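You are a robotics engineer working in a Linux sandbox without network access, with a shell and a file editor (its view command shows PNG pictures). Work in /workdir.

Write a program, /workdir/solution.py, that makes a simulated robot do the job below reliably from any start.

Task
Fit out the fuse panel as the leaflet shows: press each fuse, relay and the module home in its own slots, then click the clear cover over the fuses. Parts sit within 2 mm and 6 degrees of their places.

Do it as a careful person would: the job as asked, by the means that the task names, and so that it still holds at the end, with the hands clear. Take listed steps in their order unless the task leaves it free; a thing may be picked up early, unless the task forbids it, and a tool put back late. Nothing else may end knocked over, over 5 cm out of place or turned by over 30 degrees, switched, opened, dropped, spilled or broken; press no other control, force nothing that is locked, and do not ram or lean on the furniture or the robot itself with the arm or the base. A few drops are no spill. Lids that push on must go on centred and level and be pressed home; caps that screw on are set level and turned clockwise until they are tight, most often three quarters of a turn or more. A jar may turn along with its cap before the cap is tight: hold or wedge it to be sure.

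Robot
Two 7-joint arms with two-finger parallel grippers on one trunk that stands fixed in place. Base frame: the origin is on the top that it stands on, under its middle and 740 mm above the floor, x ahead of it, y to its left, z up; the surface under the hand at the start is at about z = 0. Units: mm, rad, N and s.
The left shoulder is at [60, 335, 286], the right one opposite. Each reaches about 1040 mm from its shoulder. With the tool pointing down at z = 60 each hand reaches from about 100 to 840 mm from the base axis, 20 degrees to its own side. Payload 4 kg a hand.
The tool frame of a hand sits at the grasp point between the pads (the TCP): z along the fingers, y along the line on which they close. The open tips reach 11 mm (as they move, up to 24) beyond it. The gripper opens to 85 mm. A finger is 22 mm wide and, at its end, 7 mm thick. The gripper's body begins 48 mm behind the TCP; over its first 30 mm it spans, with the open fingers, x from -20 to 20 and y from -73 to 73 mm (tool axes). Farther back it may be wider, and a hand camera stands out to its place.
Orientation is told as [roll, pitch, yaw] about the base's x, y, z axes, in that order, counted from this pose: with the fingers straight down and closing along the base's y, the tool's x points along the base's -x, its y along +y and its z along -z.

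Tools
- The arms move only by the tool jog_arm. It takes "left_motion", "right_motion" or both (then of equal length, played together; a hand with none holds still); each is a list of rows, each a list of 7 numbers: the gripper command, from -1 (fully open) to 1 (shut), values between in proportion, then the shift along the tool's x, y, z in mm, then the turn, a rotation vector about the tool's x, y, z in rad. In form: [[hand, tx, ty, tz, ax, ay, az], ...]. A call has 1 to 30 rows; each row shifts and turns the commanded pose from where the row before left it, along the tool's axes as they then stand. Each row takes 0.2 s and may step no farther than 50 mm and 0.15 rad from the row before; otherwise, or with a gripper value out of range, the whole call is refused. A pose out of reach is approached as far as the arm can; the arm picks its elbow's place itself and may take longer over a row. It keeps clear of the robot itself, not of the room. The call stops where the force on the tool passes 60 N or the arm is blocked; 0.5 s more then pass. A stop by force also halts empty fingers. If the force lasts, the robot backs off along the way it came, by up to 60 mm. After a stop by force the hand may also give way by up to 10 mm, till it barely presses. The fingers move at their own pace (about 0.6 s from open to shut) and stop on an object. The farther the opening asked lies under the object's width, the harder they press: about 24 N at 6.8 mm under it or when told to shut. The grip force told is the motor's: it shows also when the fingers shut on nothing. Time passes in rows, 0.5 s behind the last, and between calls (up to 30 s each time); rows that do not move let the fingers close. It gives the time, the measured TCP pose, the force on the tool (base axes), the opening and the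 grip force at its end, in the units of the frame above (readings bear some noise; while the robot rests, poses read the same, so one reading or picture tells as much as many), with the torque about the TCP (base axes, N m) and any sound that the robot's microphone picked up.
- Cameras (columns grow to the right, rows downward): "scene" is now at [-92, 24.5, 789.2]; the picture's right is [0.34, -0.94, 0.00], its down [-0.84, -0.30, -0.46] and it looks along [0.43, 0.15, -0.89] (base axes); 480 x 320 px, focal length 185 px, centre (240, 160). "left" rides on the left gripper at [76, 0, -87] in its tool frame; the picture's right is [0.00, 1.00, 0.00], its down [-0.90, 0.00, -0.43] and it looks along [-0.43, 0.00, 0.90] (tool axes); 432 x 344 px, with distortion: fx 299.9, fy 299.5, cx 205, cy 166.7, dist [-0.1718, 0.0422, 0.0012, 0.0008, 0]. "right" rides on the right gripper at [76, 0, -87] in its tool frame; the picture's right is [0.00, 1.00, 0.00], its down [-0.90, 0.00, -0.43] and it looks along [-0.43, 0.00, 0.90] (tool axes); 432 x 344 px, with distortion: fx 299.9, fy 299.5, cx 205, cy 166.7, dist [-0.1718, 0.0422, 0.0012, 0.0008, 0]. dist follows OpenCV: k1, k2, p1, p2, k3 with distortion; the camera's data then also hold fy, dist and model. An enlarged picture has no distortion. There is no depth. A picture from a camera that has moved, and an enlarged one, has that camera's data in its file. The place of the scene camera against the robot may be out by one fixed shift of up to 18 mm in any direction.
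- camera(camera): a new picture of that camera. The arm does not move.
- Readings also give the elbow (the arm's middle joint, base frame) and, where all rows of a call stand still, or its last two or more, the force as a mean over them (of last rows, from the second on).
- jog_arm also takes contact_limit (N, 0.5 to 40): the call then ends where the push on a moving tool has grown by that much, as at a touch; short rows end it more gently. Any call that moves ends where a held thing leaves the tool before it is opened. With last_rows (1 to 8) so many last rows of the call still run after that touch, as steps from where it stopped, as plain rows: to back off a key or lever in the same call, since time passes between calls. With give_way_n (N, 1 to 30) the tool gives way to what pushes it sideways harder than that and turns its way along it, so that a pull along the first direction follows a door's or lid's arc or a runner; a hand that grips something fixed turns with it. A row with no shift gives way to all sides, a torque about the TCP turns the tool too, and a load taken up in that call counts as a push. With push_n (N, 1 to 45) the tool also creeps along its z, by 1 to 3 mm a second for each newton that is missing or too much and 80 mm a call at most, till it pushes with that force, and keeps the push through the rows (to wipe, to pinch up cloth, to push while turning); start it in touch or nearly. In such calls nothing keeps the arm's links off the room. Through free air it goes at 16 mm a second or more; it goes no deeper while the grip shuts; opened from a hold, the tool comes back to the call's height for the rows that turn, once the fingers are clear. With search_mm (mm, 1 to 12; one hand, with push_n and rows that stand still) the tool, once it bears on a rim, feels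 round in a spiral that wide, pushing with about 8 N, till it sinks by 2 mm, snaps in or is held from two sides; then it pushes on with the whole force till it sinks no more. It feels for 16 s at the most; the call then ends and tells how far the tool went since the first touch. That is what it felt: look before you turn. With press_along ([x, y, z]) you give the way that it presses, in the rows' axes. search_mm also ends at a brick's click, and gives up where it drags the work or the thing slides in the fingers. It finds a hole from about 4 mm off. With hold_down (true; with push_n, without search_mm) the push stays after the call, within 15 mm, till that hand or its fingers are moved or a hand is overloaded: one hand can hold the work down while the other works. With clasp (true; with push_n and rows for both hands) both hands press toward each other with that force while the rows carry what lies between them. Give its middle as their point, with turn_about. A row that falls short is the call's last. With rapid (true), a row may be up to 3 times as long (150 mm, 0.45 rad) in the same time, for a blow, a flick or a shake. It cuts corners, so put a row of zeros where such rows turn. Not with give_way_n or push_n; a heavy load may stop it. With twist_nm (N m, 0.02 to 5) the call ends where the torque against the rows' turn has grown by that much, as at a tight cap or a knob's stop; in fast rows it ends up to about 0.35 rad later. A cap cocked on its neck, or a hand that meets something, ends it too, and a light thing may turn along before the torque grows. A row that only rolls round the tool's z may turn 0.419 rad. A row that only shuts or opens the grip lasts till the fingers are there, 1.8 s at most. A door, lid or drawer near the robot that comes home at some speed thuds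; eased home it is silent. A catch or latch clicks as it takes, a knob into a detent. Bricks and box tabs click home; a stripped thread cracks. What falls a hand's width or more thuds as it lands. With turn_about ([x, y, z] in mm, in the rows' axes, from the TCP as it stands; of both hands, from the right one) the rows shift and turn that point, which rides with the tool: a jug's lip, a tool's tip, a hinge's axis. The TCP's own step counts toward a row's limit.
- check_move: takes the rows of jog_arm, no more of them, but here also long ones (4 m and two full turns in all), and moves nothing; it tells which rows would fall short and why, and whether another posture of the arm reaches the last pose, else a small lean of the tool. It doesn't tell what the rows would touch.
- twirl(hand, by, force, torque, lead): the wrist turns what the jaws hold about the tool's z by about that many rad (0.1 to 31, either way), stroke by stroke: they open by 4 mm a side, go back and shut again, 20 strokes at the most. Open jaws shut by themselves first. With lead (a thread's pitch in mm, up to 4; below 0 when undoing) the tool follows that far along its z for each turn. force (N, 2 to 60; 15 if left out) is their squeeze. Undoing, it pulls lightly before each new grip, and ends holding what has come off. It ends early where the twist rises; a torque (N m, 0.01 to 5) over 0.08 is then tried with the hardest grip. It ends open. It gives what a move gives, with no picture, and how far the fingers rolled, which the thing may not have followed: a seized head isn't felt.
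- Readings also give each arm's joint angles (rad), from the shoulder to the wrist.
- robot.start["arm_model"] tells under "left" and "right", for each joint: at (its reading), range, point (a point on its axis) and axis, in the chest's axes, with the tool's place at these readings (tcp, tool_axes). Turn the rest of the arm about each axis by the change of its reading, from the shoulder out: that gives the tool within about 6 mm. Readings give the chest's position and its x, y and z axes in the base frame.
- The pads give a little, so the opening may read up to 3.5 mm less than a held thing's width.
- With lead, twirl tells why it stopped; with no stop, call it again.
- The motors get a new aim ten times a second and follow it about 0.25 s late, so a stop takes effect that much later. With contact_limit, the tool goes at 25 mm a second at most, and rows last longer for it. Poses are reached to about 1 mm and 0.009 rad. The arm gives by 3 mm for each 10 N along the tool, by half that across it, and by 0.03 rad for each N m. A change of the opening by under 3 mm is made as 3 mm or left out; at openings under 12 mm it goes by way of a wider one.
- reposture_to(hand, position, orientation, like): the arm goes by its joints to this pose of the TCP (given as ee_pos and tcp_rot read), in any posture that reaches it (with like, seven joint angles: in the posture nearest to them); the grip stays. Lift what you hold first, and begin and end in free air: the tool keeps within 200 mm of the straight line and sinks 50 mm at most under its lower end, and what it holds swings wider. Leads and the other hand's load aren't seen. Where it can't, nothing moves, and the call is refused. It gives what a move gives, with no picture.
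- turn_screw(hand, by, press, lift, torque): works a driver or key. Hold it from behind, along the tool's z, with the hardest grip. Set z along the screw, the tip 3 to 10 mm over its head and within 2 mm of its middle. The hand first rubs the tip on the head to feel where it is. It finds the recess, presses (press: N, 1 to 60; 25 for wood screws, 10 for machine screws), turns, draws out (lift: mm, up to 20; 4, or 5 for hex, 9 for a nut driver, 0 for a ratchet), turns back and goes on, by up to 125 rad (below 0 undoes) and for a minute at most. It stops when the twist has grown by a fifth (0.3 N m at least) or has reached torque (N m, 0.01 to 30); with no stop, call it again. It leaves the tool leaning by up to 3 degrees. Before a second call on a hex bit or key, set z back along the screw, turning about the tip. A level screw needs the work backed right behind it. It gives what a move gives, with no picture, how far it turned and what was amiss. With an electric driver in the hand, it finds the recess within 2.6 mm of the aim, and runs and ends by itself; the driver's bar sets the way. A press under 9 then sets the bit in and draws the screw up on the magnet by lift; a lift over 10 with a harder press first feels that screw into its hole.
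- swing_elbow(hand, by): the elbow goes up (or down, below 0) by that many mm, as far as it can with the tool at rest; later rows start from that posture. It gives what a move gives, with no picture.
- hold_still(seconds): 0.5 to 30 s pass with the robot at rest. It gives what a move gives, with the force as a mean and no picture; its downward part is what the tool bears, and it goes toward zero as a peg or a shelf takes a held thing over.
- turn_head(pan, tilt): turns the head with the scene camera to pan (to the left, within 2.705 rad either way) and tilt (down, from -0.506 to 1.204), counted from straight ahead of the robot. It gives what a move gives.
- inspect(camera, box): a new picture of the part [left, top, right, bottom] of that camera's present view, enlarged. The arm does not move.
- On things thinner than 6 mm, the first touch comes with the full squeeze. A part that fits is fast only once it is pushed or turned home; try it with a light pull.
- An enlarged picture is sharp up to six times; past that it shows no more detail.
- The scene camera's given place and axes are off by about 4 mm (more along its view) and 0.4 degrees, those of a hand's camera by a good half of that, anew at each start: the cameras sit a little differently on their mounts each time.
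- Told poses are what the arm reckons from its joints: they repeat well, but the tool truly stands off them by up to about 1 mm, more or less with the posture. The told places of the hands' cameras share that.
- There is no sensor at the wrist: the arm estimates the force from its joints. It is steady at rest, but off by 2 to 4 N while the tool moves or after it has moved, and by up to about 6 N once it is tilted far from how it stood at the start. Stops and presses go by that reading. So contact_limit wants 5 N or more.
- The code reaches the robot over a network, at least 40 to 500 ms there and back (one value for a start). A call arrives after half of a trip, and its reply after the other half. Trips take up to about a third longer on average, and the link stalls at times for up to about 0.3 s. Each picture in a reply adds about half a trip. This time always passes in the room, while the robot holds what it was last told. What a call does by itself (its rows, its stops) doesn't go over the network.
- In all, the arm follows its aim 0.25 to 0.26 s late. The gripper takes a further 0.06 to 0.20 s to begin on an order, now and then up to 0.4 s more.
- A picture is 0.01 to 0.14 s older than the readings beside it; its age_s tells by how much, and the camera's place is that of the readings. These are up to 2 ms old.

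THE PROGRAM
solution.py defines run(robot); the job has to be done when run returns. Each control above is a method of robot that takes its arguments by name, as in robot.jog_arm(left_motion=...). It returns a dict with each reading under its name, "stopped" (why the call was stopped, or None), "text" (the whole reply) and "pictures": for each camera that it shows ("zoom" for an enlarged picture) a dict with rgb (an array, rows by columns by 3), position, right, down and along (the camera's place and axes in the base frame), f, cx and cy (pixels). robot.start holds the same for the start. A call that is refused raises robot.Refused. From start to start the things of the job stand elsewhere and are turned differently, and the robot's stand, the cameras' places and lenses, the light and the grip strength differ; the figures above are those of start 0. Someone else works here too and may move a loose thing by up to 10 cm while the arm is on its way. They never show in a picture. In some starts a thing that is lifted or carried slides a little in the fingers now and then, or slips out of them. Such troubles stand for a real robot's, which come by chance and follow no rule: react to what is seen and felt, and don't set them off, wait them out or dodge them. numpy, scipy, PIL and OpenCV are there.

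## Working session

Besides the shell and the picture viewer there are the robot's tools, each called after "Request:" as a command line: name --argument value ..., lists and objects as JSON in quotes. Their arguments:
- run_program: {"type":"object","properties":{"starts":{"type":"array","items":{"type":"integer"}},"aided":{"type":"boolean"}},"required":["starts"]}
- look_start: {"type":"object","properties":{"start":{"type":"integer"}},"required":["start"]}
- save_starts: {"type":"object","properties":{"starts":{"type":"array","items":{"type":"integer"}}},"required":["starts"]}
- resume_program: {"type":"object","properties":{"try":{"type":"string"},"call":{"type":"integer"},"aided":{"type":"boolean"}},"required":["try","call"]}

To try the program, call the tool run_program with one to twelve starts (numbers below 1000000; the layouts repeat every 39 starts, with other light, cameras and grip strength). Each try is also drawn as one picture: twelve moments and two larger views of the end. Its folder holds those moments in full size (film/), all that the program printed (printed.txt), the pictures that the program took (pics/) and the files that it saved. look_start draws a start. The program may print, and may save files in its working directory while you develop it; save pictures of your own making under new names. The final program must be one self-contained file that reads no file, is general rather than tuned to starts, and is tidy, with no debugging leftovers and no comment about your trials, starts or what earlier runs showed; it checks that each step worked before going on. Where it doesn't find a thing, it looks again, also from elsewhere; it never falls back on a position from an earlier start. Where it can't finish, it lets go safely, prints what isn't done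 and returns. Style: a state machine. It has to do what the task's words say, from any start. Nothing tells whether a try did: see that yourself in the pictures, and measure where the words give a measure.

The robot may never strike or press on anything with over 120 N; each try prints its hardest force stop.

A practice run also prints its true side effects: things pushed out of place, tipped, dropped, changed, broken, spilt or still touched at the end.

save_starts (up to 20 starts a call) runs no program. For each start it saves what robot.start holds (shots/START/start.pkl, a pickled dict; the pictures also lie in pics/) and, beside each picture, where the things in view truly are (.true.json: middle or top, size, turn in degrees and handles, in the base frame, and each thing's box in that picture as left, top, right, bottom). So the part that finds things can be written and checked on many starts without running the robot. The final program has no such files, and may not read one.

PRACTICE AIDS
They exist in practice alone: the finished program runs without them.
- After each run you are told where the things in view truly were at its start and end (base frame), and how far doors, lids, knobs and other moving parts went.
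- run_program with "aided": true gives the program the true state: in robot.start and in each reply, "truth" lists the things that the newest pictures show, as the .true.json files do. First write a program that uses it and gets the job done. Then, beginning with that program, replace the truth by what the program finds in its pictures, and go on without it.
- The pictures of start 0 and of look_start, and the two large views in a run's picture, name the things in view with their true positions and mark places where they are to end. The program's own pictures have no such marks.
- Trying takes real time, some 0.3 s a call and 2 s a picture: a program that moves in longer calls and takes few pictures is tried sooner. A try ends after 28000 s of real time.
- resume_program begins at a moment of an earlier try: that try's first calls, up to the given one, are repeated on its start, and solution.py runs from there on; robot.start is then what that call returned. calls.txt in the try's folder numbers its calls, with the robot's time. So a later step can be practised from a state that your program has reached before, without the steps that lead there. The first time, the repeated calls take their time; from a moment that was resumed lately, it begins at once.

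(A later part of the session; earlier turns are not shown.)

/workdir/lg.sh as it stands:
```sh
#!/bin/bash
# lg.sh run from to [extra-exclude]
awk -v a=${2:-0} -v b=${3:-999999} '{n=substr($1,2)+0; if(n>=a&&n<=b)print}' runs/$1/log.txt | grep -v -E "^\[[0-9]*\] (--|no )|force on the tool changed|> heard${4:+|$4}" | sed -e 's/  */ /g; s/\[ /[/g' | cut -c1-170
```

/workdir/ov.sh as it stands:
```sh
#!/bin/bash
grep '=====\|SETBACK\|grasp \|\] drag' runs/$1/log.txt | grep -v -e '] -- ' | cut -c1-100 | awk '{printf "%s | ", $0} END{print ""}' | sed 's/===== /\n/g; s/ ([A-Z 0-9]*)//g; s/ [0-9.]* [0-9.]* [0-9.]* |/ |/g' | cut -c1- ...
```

```bash
cd /workdir && cat src/85_pick.py
```

```text
    # ------------------------------------------------------------------------------------------------------ picking

    def seatings(self, hand, held):
        """The part's poses in its seat that the hand reaches while holding it so, the handiest first."""
        seats = [self.seat @ flip for flip in self.kind.flips]
        seats = [seat for seat in seats
                 if all(hand.spans(shift(z=height) @ seat @ inverse(held), 4) for height in (0, self.kind.reach + 45))]
        return sorted(seats, key=lambda seat: abs(hand.bearings(seat @ inverse(held))[3]))

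    def can_plug(self, hand):
        grips = [plug_grip(self.kind, np.eye(4), self.kind.plug_cover, X, lean) for lean in PLUG_LEANS]
        return any(self.seatings(hand, inverse(grip)) for grip in grips)

    def plug_lean(self, taker, held):
        """The least lean of the taker's grip with which it reaches the seat, for a part that the giver holds so."""
        for lean in PLUG_LEANS:
            grip = plug_grip(self.kind, held, self.kind.plug_cover, -taker.side * Z, lean)
            seats = self.seatings(taker, inverse(grip) @ held)
            if seats and (not lean or abs(taker.bearings(seats[0] @ inverse(held) @ grip)[3]) < 2.4):
                return lean
        return None

    def effort(self, hand, grasp, thing):
        """What it takes a hand to carry a grasp through to its purpose; None if it can't."""
        held = inverse(grasp.tool) @ thing.pose
        if not hand.spans(grasp.tool) or grasp.purpose == PLUG and not self.seatings(hand, held):
            return None
        lean = self.plug_lean(self.other(hand), held) if grasp.purpose == OFFER else 0
        poor_views = sum(np.dot(apart(grasp.tool, tool), (1, 40)) < 50 for tool in self.poor_views)
        return None if lean is None else grasp.cost + hand.strain(grasp.tool) ** 2 + 4 * abs(lean) + 3 * poor_views

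    def approach(self):
        """Chooses a grasp and goes to just above it."""
        options = [(self.effort(hand, grasp, thing), hand, grasp, thing) for thing in self.wanted()
                   for grasp in self.bench.grasps(thing) for hand in self.hands]
        options = [option for option in options if option[0] is not None]
        for _, hand, grasp, thing in sorted(options, key=lambda option: option[0]):
            if not grasp.fit_in(thing, self.bench.obstacles(thing.place, thing)):
                continue
            if any(np.dot(apart(grasp.tool, tool), (1, 20)) < 5 for tool in self.failed_grasps):
                continue
            self.park(self.other(hand))
            hand.asked_opening = min(85, max(grasp.opening + 14, 40))
            route = self.way(hand, grasp.tool @ shift(z=-70), grasp.tool)
            if route:
                self.thing, self.grasp, self.holder, self.last_seen = thing, grasp, hand, thing.place
                log("grasp", hand.name, grasp.purpose, grasp.cost, grasp.width, grasp.opening, grasp.share)
                hand.travel(route)
                return self.pick
        self.thing = self.wanted()[0]
        self.last_seen, self.failed_grasps = self.thing.place, []
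        raise Setback("there is no way to take the part")

    def look_closely(self, hand, thing):
        """Measures a loose part anew; tells whether it lies about as it was thought to."""
        kind, before = thing.kind, thing.pose
        view = hand.look(apply(before, kind.shape.middle), kind.radius + 10, self.bench.obstacles(thing.place, thing))
        tilt = 0.04 if np.abs(before[2, :3]).max() > 0.99 else 0.2
        fit = search(kind.shape, [view], rolled(kind, before), 7, (3, 3, 2, tilt, tilt, 0.1))[0]
        if fit.score < 0.7:
            footing = self.bench.footing(kind, view, thing.place)
            fit = max([fit] + [recognise(kind, view, footing, odd) for odd in (False, True)], key=lambda fit: fit.merit)
        note("above", fit, view, kind.shape, before)
        self.poor_views += [self.grasp.tool] * bool(fit.score < 0.6)
        if fit.score < 0.45:
            self.false_finds.append(thing)
            raise Setback("the part is no longer there")
        thing.pose = self.bench.settled(kind, fit.pose, view.eye)
        return apart(thing.pose, before, kind.centre)[0] < 9 and thing.pose[:3, 2] @ before[:3, 2] > 0.95

    def pick(self):
        thing, hand, planned = self.thing, self.holder, self.grasp
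        if hand.move(planned.tool @ shift(z=-28 - thing.kind.radius / 3), pace=5, contact_limit=8):
            self.failed_grasps.append(planned.tool)
            raise Setback("the hand met something")
        as_thought = self.look_closely(hand, thing)
        alike = [grasp for grasp in self.bench.grasps(thing)
                 if (grasp.purpose, grasp.width) == (planned.purpose, planned.width)]
        grasp = min(alike, key=lambda grasp: np.dot(apart(grasp.tool, planned.tool), (1, 40)), default=None)
        if not as_thought or not grasp or not grasp.fit_in(thing, self.bench.obstacles(thing.place, thing)):
            hand.move(hand.pose @ shift(z=-30))
            return self.choose if as_thought else self.look_round
        earlier, self.failed_grasps = self.failed_grasps, self.failed_grasps + [planned.tool, grasp.tool]
        hand.grip(grasp.opening)
        hand.move(grasp.tool @ shift(z=-28))
        hand.move(grasp.tool @ shift(z=-6), pace=4, contact_limit=8)
        if grasp.purpose == DRAG:
            self.grasp = grasp
            return self.drag
        if apart(hand.pose, grasp.tool)[0] < 8:
            hand.move(grasp.tool, pace=2, contact_limit=8)
        if apart(hand.pose, grasp.tool)[0] > (6.5 if earlier else 2.5):
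            raise Setback("the fingers met something")
        hand.grip(0)
        log("width", hand.opening, hand.force, self.readings[hand.name + "_finger_force"], vec(inverse(grasp.tool) @ hand.pose)[:3], hand.joints)
        if not max(grasp.width - 3.5, 2.5) < hand.opening < grasp.width + 2:
            self.false_finds += [thing] * (hand.opening < 2.5)
            hand.grip(grasp.opening)
            raise Setback("the fingers did not shut on the part")
        self.held = pinched(thing.kind, inverse(hand.pose) @ thing.pose)
        self.bench.loose.remove(thing)
        self.thing, self.failed_grasps = None, earlier
        if hand.move(shift(z=15) @ hand.pose, shift(z=15) @ hand.pose @ shift(z=-35), pace=10) or not hand.is_holding:
            raise Setback("the part did not come up with the hand")
        return {PLUG: self.show, OFFER: self.hand_over, FETCH: self.put_down}[grasp.purpose]

    def drag(self):
        """Presses lightly on the part with the fingertips and draws it into the open."""
        thing, hand, tool = self.thing, self.holder, self.grasp.tool
        obstacles = self.bench.obstacles(thing.place, thing)
        for way in self.bench.ways_out(thing, self.grasp.off_centre):
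            tools = subdivided([tool, pose(way) @ tool], 5)
            if hand.spans(tools[-1]) and all(clearance(whole_hand_shape(0), on, obstacles) > 0.8 for on in tools):
                log("drag", way)
                hand.move(shift(z=-4) @ tool, pace=2, contact_limit=5)
                hand.jog([np.zeros(6)] * 3 + rows_through(subdivided([tool, tools[-1]], 3)), push_n=8,
                         press_along=[float(value) for value in -tool[2, :3]])
                hand.move(shift(z=45) @ hand.pose, pace=10)
                self.bench.loose.remove(thing)
                self.bench.tight_places.append(thing.place)
                self.last_seen = thing.place + way
                return self.choose
        raise Setback("there is no room to drag the part")

    def put_down(self):
        """Lays the held part on a free piece of bench, where it can be taken in a better way."""
        hand, kind = self.holder, self.kind
        self.park(self.other(hand))
        fit = self.fit_in_hand([self.own_view()], self.held)
        self.held = fit.pose if fit.score > 0.5 else self.held
        lean, _ = laying_down(kind, self.held)
        outline = np.vstack([apply(self.held, kind.shape.corners), hand.shape.corners])
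        keeps_on = self.rounds[self.step] < 3 and self.can_plug(hand if kind is COVER else self.other(hand))
        places = self.bench.free_places([hand] if keeps_on else self.hands)
        for share, place, roll in itertools.product((1, 0.6, 0), places[:40:4], (0, 1, -1, 2, -2, 3)):
            tool = pointing_down((0, 0, 0), heading_of(place - hand.shoulder) + roll) @ turn(lean, share)
            middle = apply(tool @ self.held, kind.centre)
            tool = pose(place - (*middle[:2], apply(tool, outline)[:, 2].min())) @ tool
            room = clearance(whole_hand_shape(round(hand.opening + 10)), shift(z=8) @ tool, self.bench.obstacles(place))
            route = room > 3 and self.way(hand, shift(z=40) @ tool, tool)
            if route:
                hand.travel(route)
                if hand.move(shift(z=8) @ tool, pace=5, contact_limit=8):
                    hand.move(shift(z=45) @ tool, pace=10)
                    self.bench.taken_places.append(place)
                    return self.put_down
                hand.move(shift(z=-1) @ tool, pace=2, contact_limit=5)
                hand.grip(min(85, hand.opening + 12))
                hand.move(hand.pose @ shift(z=-45), pace=10)
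                self.last_seen = place
                return self.choose
        raise Setback("there is no free place for the part")

    # ------------------------------------------------------------------------------------------------- handing over

    def own_view(self):
        return self.holder.look_in_hand(apply(self.held, self.kind.shape.middle), self.kind.radius + 8)

    def fit_in_hand(self, views, guess):
        """The held part's pose in the tool's frame, also where it has slid or turned between the fingers."""
        kind, spread = self.kind, (3, 0.1, 3, 0.003, 0.2, 0.003)
        guess = pinched(kind, guess)
        fit = refine(kind.shape, views, guess, spread, 1.5)
        if fit.score < 0.7:
            middle = apply(guess, kind.shape.middle)
            sight = unit(middle - views[0].eye)
            guesses = [pinched(kind, pose(middle + sight * depth) @ turn(Y, angle) @ pose(-middle) @ guess)
                       for angle in np.arange(-4, 5) * 0.13 for depth in (-4, 0, 4)]
            fits = search(kind.shape, views, guesses, 10, (3, 0.5, 3, 0.003, 0.2, 0.003), sight, keep=4)
            fit = max(fit, refine(kind.shape, views, pinched(kind, fits[0].pose), spread, 1.0),
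                      key=lambda fit: fit.merit)
        return fit

    def measure_held(self, views):
        """Takes the held part's pose, and the turn that its contacts show, from views in the holder's frame."""
        kind, fit = self.kind, self.fit_in_hand(views, self.held)
        if len(kind.rolls) > 1:
            fits = [refine(kind.shape, views, guess, (1, 0.1, 1, 0.003, 0.03, 0.003), 1.5)
                    for guess in rolled(kind, fit.pose)]
            log("rolls", np.array([f.key_score for f in fits]))
            fit = max(fits, key=lambda fit: fit.merit)
        colours = {colour_of(view, kind, fit.pose) for view in views[::-1]}
        note(f"held {self.holder.name} {'/'.join(map(str, colours))} {np.round(LAST, 2)}", fit, views[0], kind.shape, self.held)
        if fit.score < 0.4:
            raise Setback("the part can't be made out in the fingers")
        self.held = fit.pose
        if fit.score > 0.6 and colours & colours_of(kind) & HUES.keys() and self.step.colour not in colours:
            raise Setback("the part in the fingers has another colour")

    def watch_held(self, giver, taker):
        """Measures the held part with both cameras, once each has seen where the other hand's pads really are.
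        Returns the taker's pose in the giver's frame."""
        kind, lens = self.kind, inverse(giver.mount)
        middle = apply(self.holder.pose @ self.held, kind.shape.middle)
        tips = apply(taker.pose, Z * (tip_depth(taker.opening) - 8))
        from_giver = giver.look_in_hand(apply(inverse(giver.pose), (middle + tips) / 2),
                                        kind.radius + 8 + length(middle - tips) / 3)
        from_taker = taker.look_in_hand(apply(inverse(taker.pose), middle), kind.radius + 10)
        between = inverse(giver.pose) @ taker.pose
        part = [(kind.shape, lens @ (between if self.holder is taker else np.eye(4)) @ self.held)]
        view = from_giver.moved(lens, part)
        fit = refine(taker.looks, [view], lens @ between, (1.5, 1.5, 0.02, 0.001, 0.001, 0.002), 2.5)
        note("taker pads", fit, view, pad_shape(taker.opening), lens @ between)
        between = giver.mount @ fit.pose if fit.score > 0.4 else between
        if self.holder is giver:
            view = from_taker.moved(lens @ between, part)
            fit = refine(giver.looks, [view], lens, (0.2, 0.2, 1.5, 0.001, 0.001, 0.002), 2.0)
            note("giver pads", fit, view, pad_shape(giver.opening), lens)
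            between = inverse(fit.pose) @ lens @ between if fit.score > 0.35 else between
        into = np.eye(4) if self.holder is giver else inverse(between)
        self.measure_held([from_giver.moved(into, [(taker.looks, into @ between)]),
                           from_taker.moved(into @ between, [(giver.looks, into)])])
        if self.holder is taker:
            self.own_fit = refine(kind.shape, [from_taker], self.held, (1, 0.1, 1, 0.003, 0.02, 0.003), 1.5)
            note(f"own ref c={self.own_fit.cross_score:.2f}", self.own_fit, from_taker, kind.shape, self.held)
        return between

    def offering_pose(self, giver):
        """The hands meet at a right angle, both leaning back a little, which keeps their wrists well bent."""
        place = apply(self.bench.panel, MEETING_PLACE + 14 * giver.side * Y)
        return pose(place) @ turn(Y, 0.4) @ frame((0, 0, 0), (0, giver.side, -1), (0, -giver.side, -1))

    def hand_over(self):
        giver, kind = self.holder, self.kind
        taker = self.other(giver)
        closing, lean = giver.side * Z, self.plug_lean(taker, self.held) or 0
        askew = heading_of(plug_grip(kind, self.held, kind.plug_cover, closing, lean)[:3, 2])
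        self.send(giver, self.offering_pose(giver) @ turn(Z, -askew))
        self.measure_held([self.own_view()])
        if abs(self.held[2, 2]) > 0.5:
            raise Setback("the part has turned in the fingers")
        most_cover = kind.plug_cover + 4 * abs(lean)
        grip = giver.pose @ plug_grip(kind, self.held, most_cover, closing, lean)
        taker.asked_opening = kind.size[0] + 20
        self.send(taker, grip @ shift(z=-90))
        taker.move(grip @ shift(z=-most_cover - 7), pace=20)
        log("meet", lean, giver.joints, taker.joints)
        between = self.watch_held(giver, taker)
        for cover in np.arange(most_cover, 0.75 * most_cover, -0.2):
            grip = plug_grip(kind, self.held, cover, closing, lean)
            if clearance(hand_shape(round(kind.size[0])), grip, [(giver.shape, np.eye(4))]) > 1.2:
                break
        else:
            raise Setback("too little of the part stands out of the fingers")
        taker.asked_opening = kind.size[0] + 12
        taker.move(taker.pose @ inverse(between) @ grip, pace=4, contact_limit=8)
        taker.grip(0)
        log("taken", cover, taker.opening, taker.force, giver.force)
        if not taker.is_holding or not kind.size[0] - 3.5 < taker.opening < kind.size[0] + 2.5:
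            raise Setback("the other hand did not shut on the part")
        giver.grip(giver.opening + 14)
        self.holder, self.held = taker, inverse(grip) @ self.held
        giver.asked_opening = min(85, giver.asked_opening + 20)
        giver.move(giver.pose @ shift(z=-32), pace=12)
        return self.measure

    def show(self):
        """Brings a part that is held by its top before the other hand's camera."""
        hand, kind = self.holder, self.kind
        watcher = self.other(hand)
        post = self.offering_pose(watcher)
        tips = post @ frame((kind.plug_cover - kind.height - 5, 0, 20), watcher.side * Y, X)
        self.send(hand, tips @ shift(z=-tip_depth(hand.opening)))
        watcher.asked_opening = 85
        self.send(watcher, post @ shift(z=-90))
        watcher.move(post @ shift(z=-25 - kind.size[0] / 2), pace=20)
        return self.measure

    def measure(self):
        watcher = self.other(self.holder)
        if not self.holder.is_holding:
            raise Setback("the part has left the fingers")
        self.watch_held(watcher, self.holder)
        watcher.move(watcher.pose @ shift(z=-60))
        self.park(watcher)
        return self.plug
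```

View /workdir/runs/046_start130/film.png

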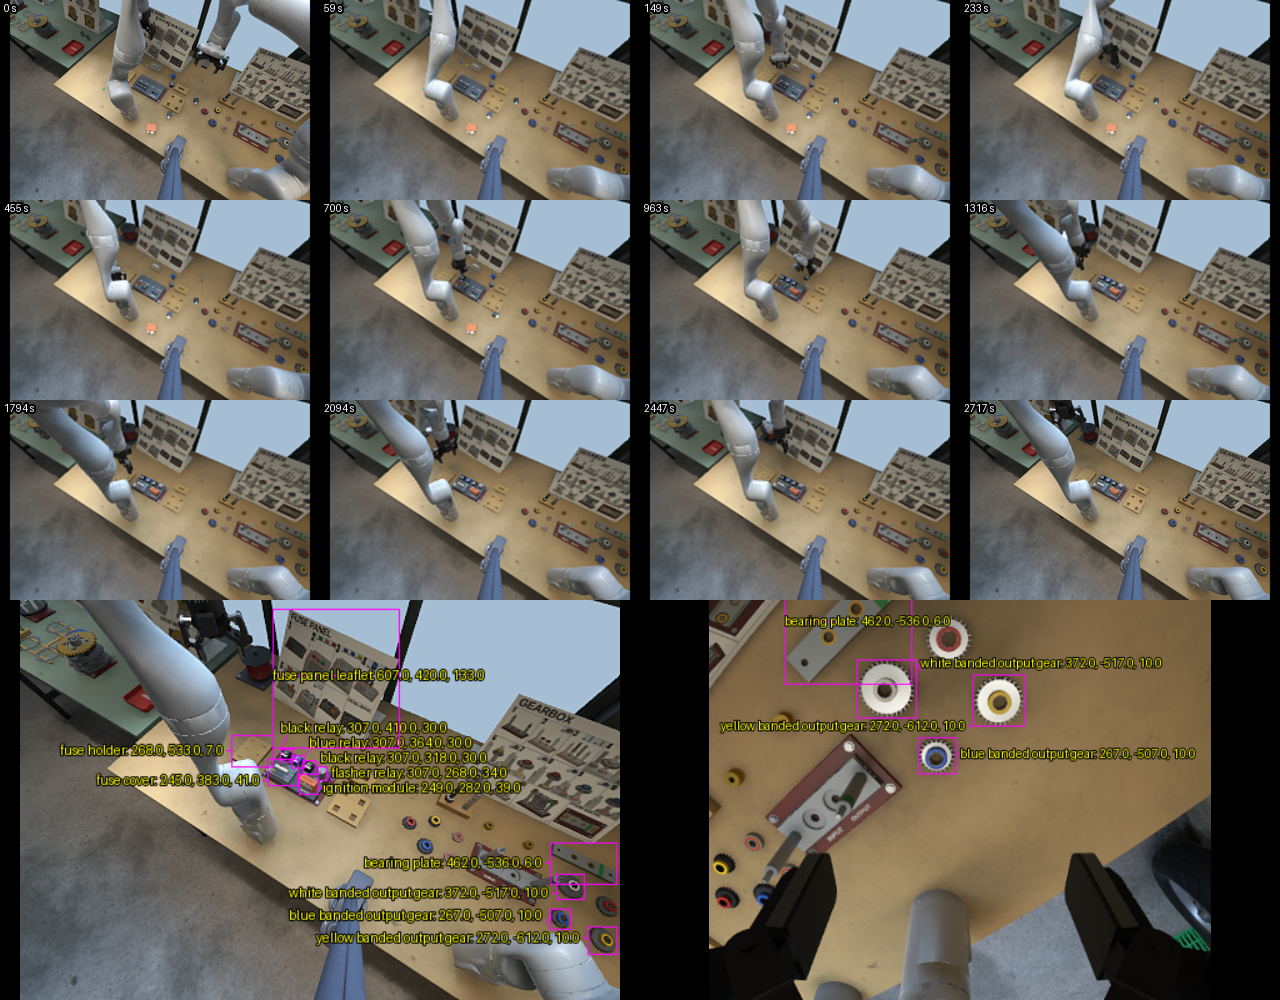

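```bash
cd /workdir && for d in runs/0{37,40,42,43,46}_*; do awk -v d=$(basename $d) '/===== fuse cover/{c=1} c&&/\] (off|push|touch|pressed|stands)/{ if ($2=="off") s=s" | off"; else if ($2=="push") s=s" p"$3":"$4$5","$6" "$NF; else if ($2=="stands") s=s" STANDS"; else s=s" "$2"="$3 } END{print d, s}' $d/log.txt 2>/dev/null; done | cut -c1-200
```

```text
037_start20  | off p17:[0.890.04,0.26] ['snap'] touch=0.54 p25:[0.080.22,0.34] ['snap'] pressed=0.64
037_start21  | off p17:[0.41,-0.96 ['snap'] touch=0.94 p25:[-0.0.14,0.74] ['snap'] pressed=0.94
037_start22  | off p17:[-0.320.44,-0.33] ['snap'] touch=0.75 p25:[0.37,-0.44 ['snap'] pressed=0.75
037_start23  | off p17:[0.210.04,1.04] ['snap'] touch=0.41 p25:[-0.460.21,0.31] ['snap'] pressed=0.41
037_start24  | off p17:[0.47,-0.56 ['snap'] touch=0.45 p25:[0.12,-0.22 ['snap'] pressed=1.05
037_start25  | off p17:[-0.15-0.54,0.36] ['snap'] touch=0.63 p25:[0.191.08,0.33] ['snap'] pressed=0.53
037_start26 
037_start27  | off p17:[0.31,-1.24 ['snap'] touch=0.95 p25:[0.,-0.04 ['snap'] pressed=0.85
037_start28  | off p17:[-0.260.2,1.44] [] p21:[-0.360.31,0.54] ['snap'] touch=0.55 p25:[0.01,-0.05 ['snap'] pressed=0.75
040_start24  | off p17:[0.060.18,0.75] ['snap'] touch=0.92 p25:[0.24,-0.27 ['snap'] pressed=0.92
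040_start60  | off p17:[0.550.11,0.16] ['snap'] touch=0.28 p25:[0.05,-0. ['snap'] pressed=0.38
040_start62  | off p17:[0.02,1.16 ['snap'] touch=0.27 p25:[-0.220.08,0.07] ['snap'] pressed=0.27
040_start63  | off p17:[0.720.48,0.26] ['snap'] touch=0.83 p25:[0.620.01,0.74] ['snap'] pressed=0.93
040_start64  | off p17:[0.980.45,0.46] ['snap'] touch=0.82 p25:[-0.530.37,0.51] ['snap'] pressed=0.62
040_start65 
040_start66  | off p17:[0.650.49,0.35] ['snap'] touch=0.81 p25:[0.030.3,0.65] ['snap'] pressed=0.81
040_start67  | off p17:[-0.13-0.14,0.64] ['snap'] touch=0.77 p25:[-0.47-0.03,0.46] ['snap'] pressed=0.77
042_start100  | off p17:[1.150.33,1.08] ['snap'] touch=0.7 p25:[0.07,-0.4 ['snap'] pressed=0.7
042_start104  | off p17:[-0.010.19,1.31] ['snap'] touch=0.96 p25:[0.340.08,0.76] ['snap'] pressed=1.06
042_start24  | off p17:[0.07,-0.08 ['snap'] touch=0.53 p25:[1.,0.11 ['snap'] pressed=0.73
042_start51  | off p17:[0.290.76,0.26] ['snap'] touch=0.89 p25:[0.770.9,0.53] ['snap'] pressed=0.69
042_start53  | off p17:[0.250.68,1.03] ['snap'] touch=0.6 p25:[-0.02-1.24,0.2 ['snap'] pressed=0.4
042_start65  | off p17:[1.10.28,0.17] ['snap'] touch=0.74 p25:[-0.52-0.02,0.54] ['snap'] pressed=0.74
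043_start117  | off p17:[-0.220.32,0.27] ['snap'] touch=0.85 p25:[0.140.16,0.65] ['snap'] pressed=0.85
043_start118 
043_start119  | off p17:[-0.350.79,0.82] ['snap'] touch=0.88 p25:[-0.06-0.2,0.54] ['snap'] pressed=0.88
043_start120  | off p17:[0.59,-0.51 ['snap'] touch=1.03 p25:[0.820.72,0.67] ['snap'] pressed=1.23
043_start121  | off p17:[0.0.25,1.75] ['snap'] touch=1.43 p25:[-0.31-0.38,1.23] ['snap'] pressed=1.33
043_start122  | off p17:[0.95,-0.76 ['snap'] touch=1.08 p25:[-0.660.08,0.88] ['snap'] pressed=0.98
043_start123  | off p17:[-0.02-0.09,0.83] ['snap'] touch=1.04 p25:[0.41,-0.01 ['snap'] pressed=0.94
043_start124  | off p17:[-0.530.31,0.63] ['snap'] touch=0.51 p25:[-0.32-0.43,0.21] ['snap'] pressed=0.41
043_start125  | off p17:[1.39,-0.18 ['snap'] touch=0.65 p25:[-0.130.47,0.45] ['snap'] pressed=0.75
043_start126  | off p17:[0.840.32,0.21] ['snap'] touch=0.84 p25:[-0.250.73,0.45] ['snap'] pressed=0.54
043_start127  | off p17:[0.110.37,0.83] ['snap'] touch=0.41 p25:[0.460.7,0.41] ['snap'] pressed=0.41
043_start128  | off p17:[-0.28-0.13,0.42] ['snap'] touch=0.48 p25:[-0.14-0.36,0.36] ['snap'] pressed=0.68
046_start129  | off p17:[-0.01-0.54,0.43] ['snap'] touch=0.89 p25:[0.39,-0.23 ['snap'] pressed=0.89
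046_start130  | off p17:[3.76,-0.73 [] p21:[3.72,-0.73 [] p25:[3.72,-0.73 [] STANDS touch=5.09 p25:[1.680.18,3.84] [] p32:[1.640.18,3.75] []
046_start131  | off p17:[0.08,-0.19 ['snap'] touch=1.07 p25:[0.010.13,0.97] ['snap'] pressed=1.07
046_start132 
046_start133  | off p17:[0.02,-0.2 ['snap'] touch=1.19 p25:[-0.11-0.11,1.19] ['snap'] pressed=1.29
046_start134  | off p17:[1.310.02,1.81] ['snap'] touch=0.57 p25:[-0.380.07,0.47] ['snap'] pressed=0.77
046_start135  | off p17:[0.46,-0.03 ['snap'] touch=0.34 p25:[0.170.1,0.03] ['snap'] pressed=0.24
046_start136  | off p17:[0.180.62,0.39] ['snap'] touch=0.88 p25:[0.380.17,0.58] ['snap'] pressed=0.88
046_start137  | off p17:[0.721.16,1.24] ['snap'] touch=0.79 p25:[-0.11-0.03,0.6 ['snap'] pressed=0.79
046_start138  | off p17:[-0.670.36,-0.67] ['snap'] touch=0.2 p25:[-0.15-0.07,0.1 ['snap'] pressed=0.2
046_start140  | off p17:[-0.20.28,0.08] ['snap'] touch=0.71 p25:[0.97,-0.5 ['snap'] pressed=0.51
046_start142  | off p17:[-0.140.04,-0.09] ['snap'] touch=1.05 p25:[-0.360.59,0.84] ['snap'] pressed=0.95
```

```bash
cd /workdir && ./ov.sh 046_start132 | head -20 | cut -c1-400; cat src/30_fit.py
```

```text
[77] 
red fuse | [80] grasp left fetch 7.17 | [96] 
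red fuse | [102] grasp left offer 1 | [111] SETBACK red fuse pick the part did not come up with the hand | [113] 
red fuse | [120] grasp left offer 1 | [165] 
orange fuse | [166] grasp right fetch 5.37 | [182] 
orange fuse | [189] grasp right offer 1 | [223] SETBACK orange fuse plug the part sits badly in the fingers | [232] 
orange fuse | [237] grasp left offer 1 | [248] SETBACK orange fuse hand_over the left hand did not get where it was sent (stopped in | [250] 
orange fuse | [255] grasp left fetch 5.37 | [271] 
orange fuse | [279] grasp right offer 1 | [313] SETBACK orange fuse plug the part sits badly in the fingers | [321] 
orange fuse | [329] grasp right offer 1 | [363] SETBACK orange fuse plug the part sits badly in the fingers | [371] 
orange fuse | [377] grasp left offer 1 | [422] 
green fuse | [423] grasp right fetch 5.37 | [427] 
green fuse | [428] grasp right fetch 6.37 | [444] 
green fuse | [452] grasp right offer 1 | [461] SETBACK green fuse pick the fingers did not shut on the part | [463] 
green fuse | [468] grasp right offer 1 | [496] SETBACK green fuse plug the left hand did not get where it was sent (stopped in row  | [498] 
green fuse | [503] grasp left drag 9 | [509] drag [ -9.57 -23.1    0.  ] | [512] 
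green fuse | [520] grasp left offer 1 | [565] 
yellow fuse | [568] grasp right drag 9.5 | [574] drag [ -0. -50.   0.] | [577] 
yellow fuse | [587] grasp right fetch 5.37 | [599] SETBACK yellow fuse put_down the right hand did not get where it was sent (stopped in | [601] 
yellow fuse | [612] grasp right fetch 5.37 | [628] 


# --------------------------------------------------------------------------------------- fitting models to pictures

class View:
    """An undistorted picture with its camera's pose and the things known to stand in front of it."""

    def __init__(self, picture, camera, blockers=()):
        self.rgb = np.ascontiguousarray(picture["rgb"])
        self.focal = picture["f"]
        self.centre = np.array([picture["cx"], picture["cy"]]) - 0.5
        self.camera = camera
        self.blockers = list(blockers)
        self.size = np.array(self.rgb.shape[1::-1])
        red, green, blue = np.moveaxis(np.log(self.rgb.astype(np.float32) + 18), 2, 0)
        self.tones = np.dstack([(red + green + blue) / 3, 1.2 * (red - green), 1.2 * (blue - (red + green) / 2)])
        self.blurs = {}

    @property
    def eye(self):
        return self.camera[:3, 3]

    def moved(self, by, blockers=()):
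        """The same view told in another frame, with further blockers given in that frame."""
        view = copy.copy(self)
        view.camera = by @ self.camera
        view.blockers = [(shape, by @ where) for shape, where in self.blockers] + list(blockers)
        return view

    def blurred(self, sigma):
        if sigma not in self.blurs:
            self.blurs[sigma] = cv2.GaussianBlur(self.tones, (0, 0), sigma)
        return self.blurs[sigma]

    def project(self, points):
        local = (np.asarray(points, float) - self.eye) @ self.camera[:3, :3]
        return self.centre + self.focal * local[..., :2] / np.maximum(local[..., 2:], 1)

    def pixel_size(self, points):
        return (points - self.eye) @ self.camera[:3, 2] / self.focal

    def on_level(self, pixels, height):
        """Where the rays through these pixels meet a horizontal plane."""
        slopes = (np.asarray(pixels, float) - self.centre) / self.focal
        rays = np.concatenate([slopes, np.ones_like(slopes[..., :1])], -1) @ self.camera[:3, :3].T
        return self.eye + rays * (height - self.eye[2]) / np.minimum(rays[..., 2:], -1e-3)

    def shows(self, points, border=3):
        pixels = self.project(points)
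        clear = ((pixels > border) & (pixels < self.size - 1 - border)).all(1)
        for shape, where in self.blockers:
            back = inverse(where)
            clear &= ~shape.hides(apply(back, points), apply(back, self.eye), 0.8)
        return clear

    def edges_of(self, shape, where):
        """Points, pixels, pixel normals, weights and key flags of a model's visible edge samples."""
        points, along, weights, keys = shape.seen_from(apply(inverse(where), self.eye))
        points = apply(where, points)
        clear = self.shows(points)
        points, along = points[clear], along[clear] @ where[:3, :3].T
        pixels = self.project(points)
        run = self.project(points + 0.1 * along) - pixels
        weights = weights[clear] * np.minimum(1, length(run) * 10 * self.pixel_size(points))
        return points, pixels, unit(run[:, ::-1] * (1, -1)), weights, keys[clear]

    def find_edges(self, pixels, normals, reach):
        """For each sample the offset along its normal to the likeliest edge within reach, and its strength (0 to 1)."""
        sigma = 1.2 if reach < 9 else 2.0
        steps = np.arange(-int(reach) - 3, int(reach) + 4)
        across = pixels[:, None] + steps[:, None] * normals[:, None]
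        along = normals[:, None, ::-1] * (1, -1)
        lanes = [cv2.remap(self.blurred(sigma), (across + along * side).astype(np.float32), None, cv2.INTER_LINEAR,
                           borderMode=cv2.BORDER_REPLICATE) for side in (-2, 0, 2)]
        profile = sum(lanes) / 3
        slope = length(profile[:, 2:] - profile[:, :-2])
        skew = length(lanes[2] - lanes[0])[:, 2:-2] / 2
        before, peak, after = slope[:, :-2], slope[:, 1:-1], slope[:, 2:]
        height = np.maximum(peak - 0.7 * skew, 0) * sigma / 1.2
        strength = height ** 2 / (height ** 2 + 0.035 ** 2) * ((peak >= before) & (peak > after))
        merit = strength * (height + 1e-6) ** 0.25 * np.exp(-0.5 * (steps[2:-2] / (0.6 * reach)) ** 2)
        best = np.arange(len(pixels)), merit.argmax(1)
        curve = np.maximum(2 * peak[best] - before[best] - after[best], 1e-6)
        return steps[2:-2][best[1]] + np.clip((after[best] - before[best]) / (2 * curve), -0.5, 0.5), strength[best]


class Fit:
    """A fitted pose, with the share of its edges that the pictures bear out: of all, of the contacts' and of those
    that run across the picture."""

    def __init__(self, shape, views, where):
        self.pose = where
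        rows = [np.zeros((4, 0))]
        for view in views:
            points, pixels, normals, weight, key = view.edges_of(shape, where)
            if len(points):
                slack = max(1.0, 0.22 / view.pixel_size(points).mean())
                offsets, strengths = view.find_edges(pixels, normals, 2 * slack)
                hits = strengths * np.exp(-0.5 * (offsets / slack) ** 2)
                rows.append([hits, weight, weight * key, weight * (np.abs(normals[:, 1]) > 0.8)])
        hits, *weights = np.hstack(rows)
        self.score, self.key_score, self.cross_score = weights @ hits / (np.sum(weights, 1) + (3, 1, 1))
        self.merit = self.score + 0.5 * self.key_score


def refine(shape, views, guess, spread, reach=2.0, prior=None):
    """Pulls a model onto the edges within `reach` mm. `spread` tells how far it may stray from the prior pose:
    three shifts and three turns, along the axes of the views' frame."""
    prior = guess if prior is None else prior
    leeway = np.diag(np.asarray(spread, float) ** 2)
    leeway[3:, 3:] += shape.rolling ** 2 * np.outer(guess[:3, 2], guess[:3, 2])
    where, stiffness = guess, np.linalg.inv(leeway)
    for span in (reach, reach, reach / 2, reach / 4, 0.0):
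        matches = []
        for view in views:
            points, pixels, normals, weights, _ = view.edges_of(shape, where)
            if len(points) < 4:
                continue
            size = view.pixel_size(points).mean()
            pixel_span = max(span / size, 0.35 / size, 2.5)
            offsets, strengths = view.find_edges(pixels, normals, pixel_span)
            targets = pixels + offsets[:, None] * normals
            planes = np.column_stack([normals, -((targets - view.centre) * normals).sum(1) / view.focal])
            weights = weights * strengths * min(1, 40 / weights.sum()) / max(0.1, 0.5 * size) ** 2
            matches.append((apply(inverse(where), points), unit(planes) @ view.camera[:3, :3].T,
                            np.tile(view.eye, (len(points), 1)), weights, np.full(len(points), pixel_span * size)))
        if not matches:
            break
        local, planes, eyes, weights, spans = (np.concatenate(column) for column in zip(*matches))
        for tightness in (0.6, 0.4, 0.3):
            points, pivot = apply(where, local), apply(where, shape.middle)
            misses = ((points - eyes) * planes).sum(1)
            trust = weights / (1 + (misses / (tightness * spans)) ** 2) ** 2
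            slopes = np.hstack([planes, np.cross(points - pivot, planes)])
            strayed = np.r_[pivot - apply(prior, shape.middle), rotvec(where[:3, :3] @ prior[:3, :3].T)]
            step = -np.linalg.solve(slopes.T * trust @ slopes + stiffness,
                                    slopes.T @ (trust * misses) + stiffness @ strayed)
            where = pose(pivot + step[:3]) @ turn(step[3:], 1) @ pose(-pivot) @ where
    return Fit(shape, views, where)


def edge_maps(view, shrink, border):
    """Edge strength in eight directions, on a smaller copy of the picture with an empty border."""
    small = cv2.resize(view.blurred(1.2), None, fx=shrink, fy=shrink, interpolation=cv2.INTER_AREA)
    by_x, by_y = (cv2.Sobel(small, cv2.CV_32F, i, 1 - i) / 8 for i in (1, 0))
    xx, xy, yy = (by_x * by_x).sum(2), (by_x * by_y).sum(2), (by_y * by_y).sum(2)
    maps = []
    for angle in np.arange(8) * PI / 8:
        across = np.maximum(xx * np.cos(angle) ** 2 + xy * np.sin(2 * angle) + yy * np.sin(angle) ** 2, 0)
        height = np.maximum(np.sqrt(across) - 1.3 * np.sqrt(np.maximum(xx + yy - across, 0)), 0)
        strength = cv2.GaussianBlur((height / (height + 0.035)).astype(np.float32), (0, 0), 0.9)
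        maps.append(np.pad(strength, border))
    return np.array(maps)


def search(shape, views, guesses, radius, spread, slide=Z, keep=6):
    """Slides each guessed pose by up to `radius` across the plane normal to `slide`, and refines the best ones."""
    view, grain = views[0], length(np.ptp(shape.corners, axis=0)) / 70
    size = view.pixel_size(apply(guesses[0], shape.middle))
    shrink = min(1.0, size / grain)
    border = int(radius * shrink / size) + 2
    maps = edge_maps(view, shrink, border)
    moves = np.array([move for move in itertools.product(range(1 - border, border), repeat=2)
                      if np.hypot(*move) < border])
    ranked = []
    for guess in guesses:
        _, pixels, normals, weights, _ = view.edges_of(shape, guess)
        if weights.sum() < 8:
            continue
        cells = np.round((pixels + 0.5) * shrink - 0.5).astype(int) + border
        sectors = np.round(np.arctan2(normals[:, 1], normals[:, 0]) * 8 / PI).astype(int) % 8
        index = (sectors * maps.shape[1] + cells[:, 1]) * maps.shape[2] + cells[:, 0]
        scores = weights @ maps.take(index[:, None] + moves @ (1, maps.shape[2]), mode="clip") / weights.sum()
        middle = apply(guess, shape.middle)
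        ray = view.camera[:3, :3] @ np.r_[(view.project(middle) + moves[scores.argmax()] / shrink - view.centre)
                                          / view.focal, 1]
        landed = view.eye + ray * ((middle - view.eye) @ slide) / (ray @ slide)
        ranked.append((scores.max(), pose(landed - middle) @ guess))
    ranked.sort(key=lambda entry: -entry[0])
    fits = [refine(shape, views, guess, spread, 3 * grain) for _, guess in ranked[:keep]]
    return sorted(fits, key=lambda fit: -fit.merit) or [Fit(shape, [], guesses[0])]
```

```bash
cd /workdir && ./ov.sh 046_start132 | sed -n '21,40p' | cut -c1-300; ./lg.sh 046_start132 628 720 'xxxx' | cut -c1-230 | head -70
```

```text
yellow fuse | [636] grasp left offer 1 | [665] SETBACK yellow fuse plug the right hand did not get where it was sent (stopped in row | [667] 
yellow fuse | [672] grasp right drag 9.3 | [678] drag [-120.    0.    0.] | [682] 
yellow fuse | [687] grasp right drag 9 | [693] drag [90.  0.  0.] | [697] 
yellow fuse | [714] SETBACK yellow fuse approach there is no way to take the part | [716] 
yellow fuse | [729] grasp left fetch 5.37 | [736] 
yellow fuse | [739] grasp right fetch 5.37 | [750] 
yellow fuse | [751] grasp left drag 9 | [754] SETBACK yellow fuse pick the part is no longer there | [756] 
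yellow fuse | [768] SETBACK yellow fuse approach there is no way to take the part | [770] 
yellow fuse | [782] SETBACK yellow fuse approach there is no way to take the part | [784] 
yellow fuse | [798] grasp left drag 9.5 | [805] 
yellow fuse | [806] grasp left drag 9 | [809] SETBACK yellow fuse pick the part is no longer there | [811] 
yellow fuse | [822] grasp left drag 10.3 | [825] SETBACK yellow fuse pick the part is no longer there | [827] 
yellow fuse | [841] grasp left drag 9.3 | [848] 
yellow fuse | [849] grasp left offer 1 | [856] 
yellow fuse | [857] grasp left offer 1 | [860] SETBACK yellow fuse pick the part is no longer there | [862] 
yellow fuse | [875] SETBACK yellow fuse approach there is no way to take the part | [877] 
yellow fuse | [889] SETBACK yellow fuse approach there is no way to take the part | [891] 
yellow fuse | [905] grasp left fetch 6.27 | [909] 
yellow fuse | [910] grasp left fetch 6.27 | [919] SETBACK yellow fuse pick the fingers did not shut on the part | [921] 
yellow fuse | [934] SETBACK yellow fuse approach there is no way to take the part | [936] 
[628] ===== yellow fuse (FAN 20)
[632] FOUND fuse yellow [49.16 0.73 162.5 ] p=0.55 [404. 56. 3.] #152 s=0.89 k=0.92 [400.71 52.06 3.21 -36.59 80.56 38.8 ]
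[636] grasp left offer 1 18.3 30.3 0.28
[639] above #154 s=0.87 k=0.86 [-0.56 2.66 1.01 0.1 2.14 0.08]
[644] width 18.5 [-0.4 1.5 -1.4] 42.8 [0.3 -0.44 -0.47] [0.42 0.77 -0.43 1.88 0.57 0.62 1.07]
[649] held left yellow [50.21 0.75 158.5 ] #155 s=0.87 k=0.84 [-0.17 -0.03 -0.65 -0.04 -1.3 -0.03]
[652] meet 0 [-0.11 0.79 -0.02 1.92 -0.85 1.09 -0.98] [0.61 0.82 0.24 1.71 -1.26 1.11 0.29]
[654] taker pads #156 s=0.62 k=0.00 [-0.23 -0.6 -1.35 0. -0. 0. ]
[654] giver pads #157 s=0.61 k=0.00 [-0.51 -0.19 0.87 -0.01 0. 0.02]
[654] held left yellow [50.77 0.76 154. ] #158 s=0.82 k=0.82 [0.26 0.01 0.28 -0.08 0.45 0.04]
[656] taken 5.5 5.2 [-0.3 -2.6 0. ] [0.8 -1.2 -2.5]
[660] taker pads #159 s=0.84 k=0.00 [-0.27 -0.63 -1.39 -0. -0.03 0.01]
[660] held right yellow [50.42 0.72 165. ] #160 s=0.74 k=0.79 [-0.07 0.49 -0.33 -0.36 0.01 0.03]
[660] own ref c=0.69 #161 s=0.68 k=0.49 [0.02 -0.35 -0.76 -0.02 0. -0.01]
[665] > stopped in row 16 (right hand): the held thing left the tool; the commanded pose is now the measured one
[665] SETBACK yellow fuse (FAN 20) plug the right hand did not get where it was sent (stopped in row 16 (right hand): the held thing left the tool; the commanded pose is 
[667] ===== yellow fuse (FAN 20)
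[671] FOUND fuse yellow [49.64 0.86 128. ] p=0.46 [296. 262. 3.] #162 s=0.90 k=0.91 [301.13 259.12 3.31 -112.59 31.88 106.08]
[672] grasp right drag 9.3 0 0.0 0.0
[675] above #163 s=0.86 k=0.92 [0.69 0.19 0.87 0.15 1.56 0.14]
[678] drag [-120. 0. 0.]
[681] > stops so far: 1 | stopped in row 3 (right hand): the arm was blocked (hand on something outside); the commanded pose is now the measured one
[682] > stops so far: 1
[682] ===== yellow fuse (FAN 20)
[684] > stops so far: 1
[686] FOUND fuse yellow [50.74 0.8 169. ] p=0.60 [291. 264. 3.] #164 s=0.91 k=0.90 [296.05 260.98 1.86 -108.25 26.89 115.4 ]
[687] grasp right drag 9 0 0.0 0.0
[688] > stops so far: 1
[689] > stops so far: 1
[690] above #165 s=0.85 k=0.91 [0.59 0.04 0.34 0.13 1.36 -0.1 ]
[691] > stops so far: 1
[692] > stops so far: 1
[693] > stops so far: 1
[693] drag [90. 0. 0.]
[695] > stops so far: 1
[696] > stops so far: 1
[697] > stops so far: 1
[697] ===== yellow fuse (FAN 20)
[699] > stops so far: 1
[700] > stops so far: 1
[701] > stops so far: 1
[703] > stops so far: 1
[706] > stops so far: 1
[710] > stops so far: 1
[712] FOUND fuse yellow [49.76 0.7 175. ] p=0.42 [383. 264. 12.] #167 s=0.68 k=0.73 [388.33 261.81 12.87 -118.06 28.64 111.82]
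[714] SETBACK yellow fuse (FAN 20) approach there is no way to take the part
[715] > stops so far: 1
[716] > stops so far: 1
[716] ===== yellow fuse (FAN 20)
[718] > stops so far: 1
```

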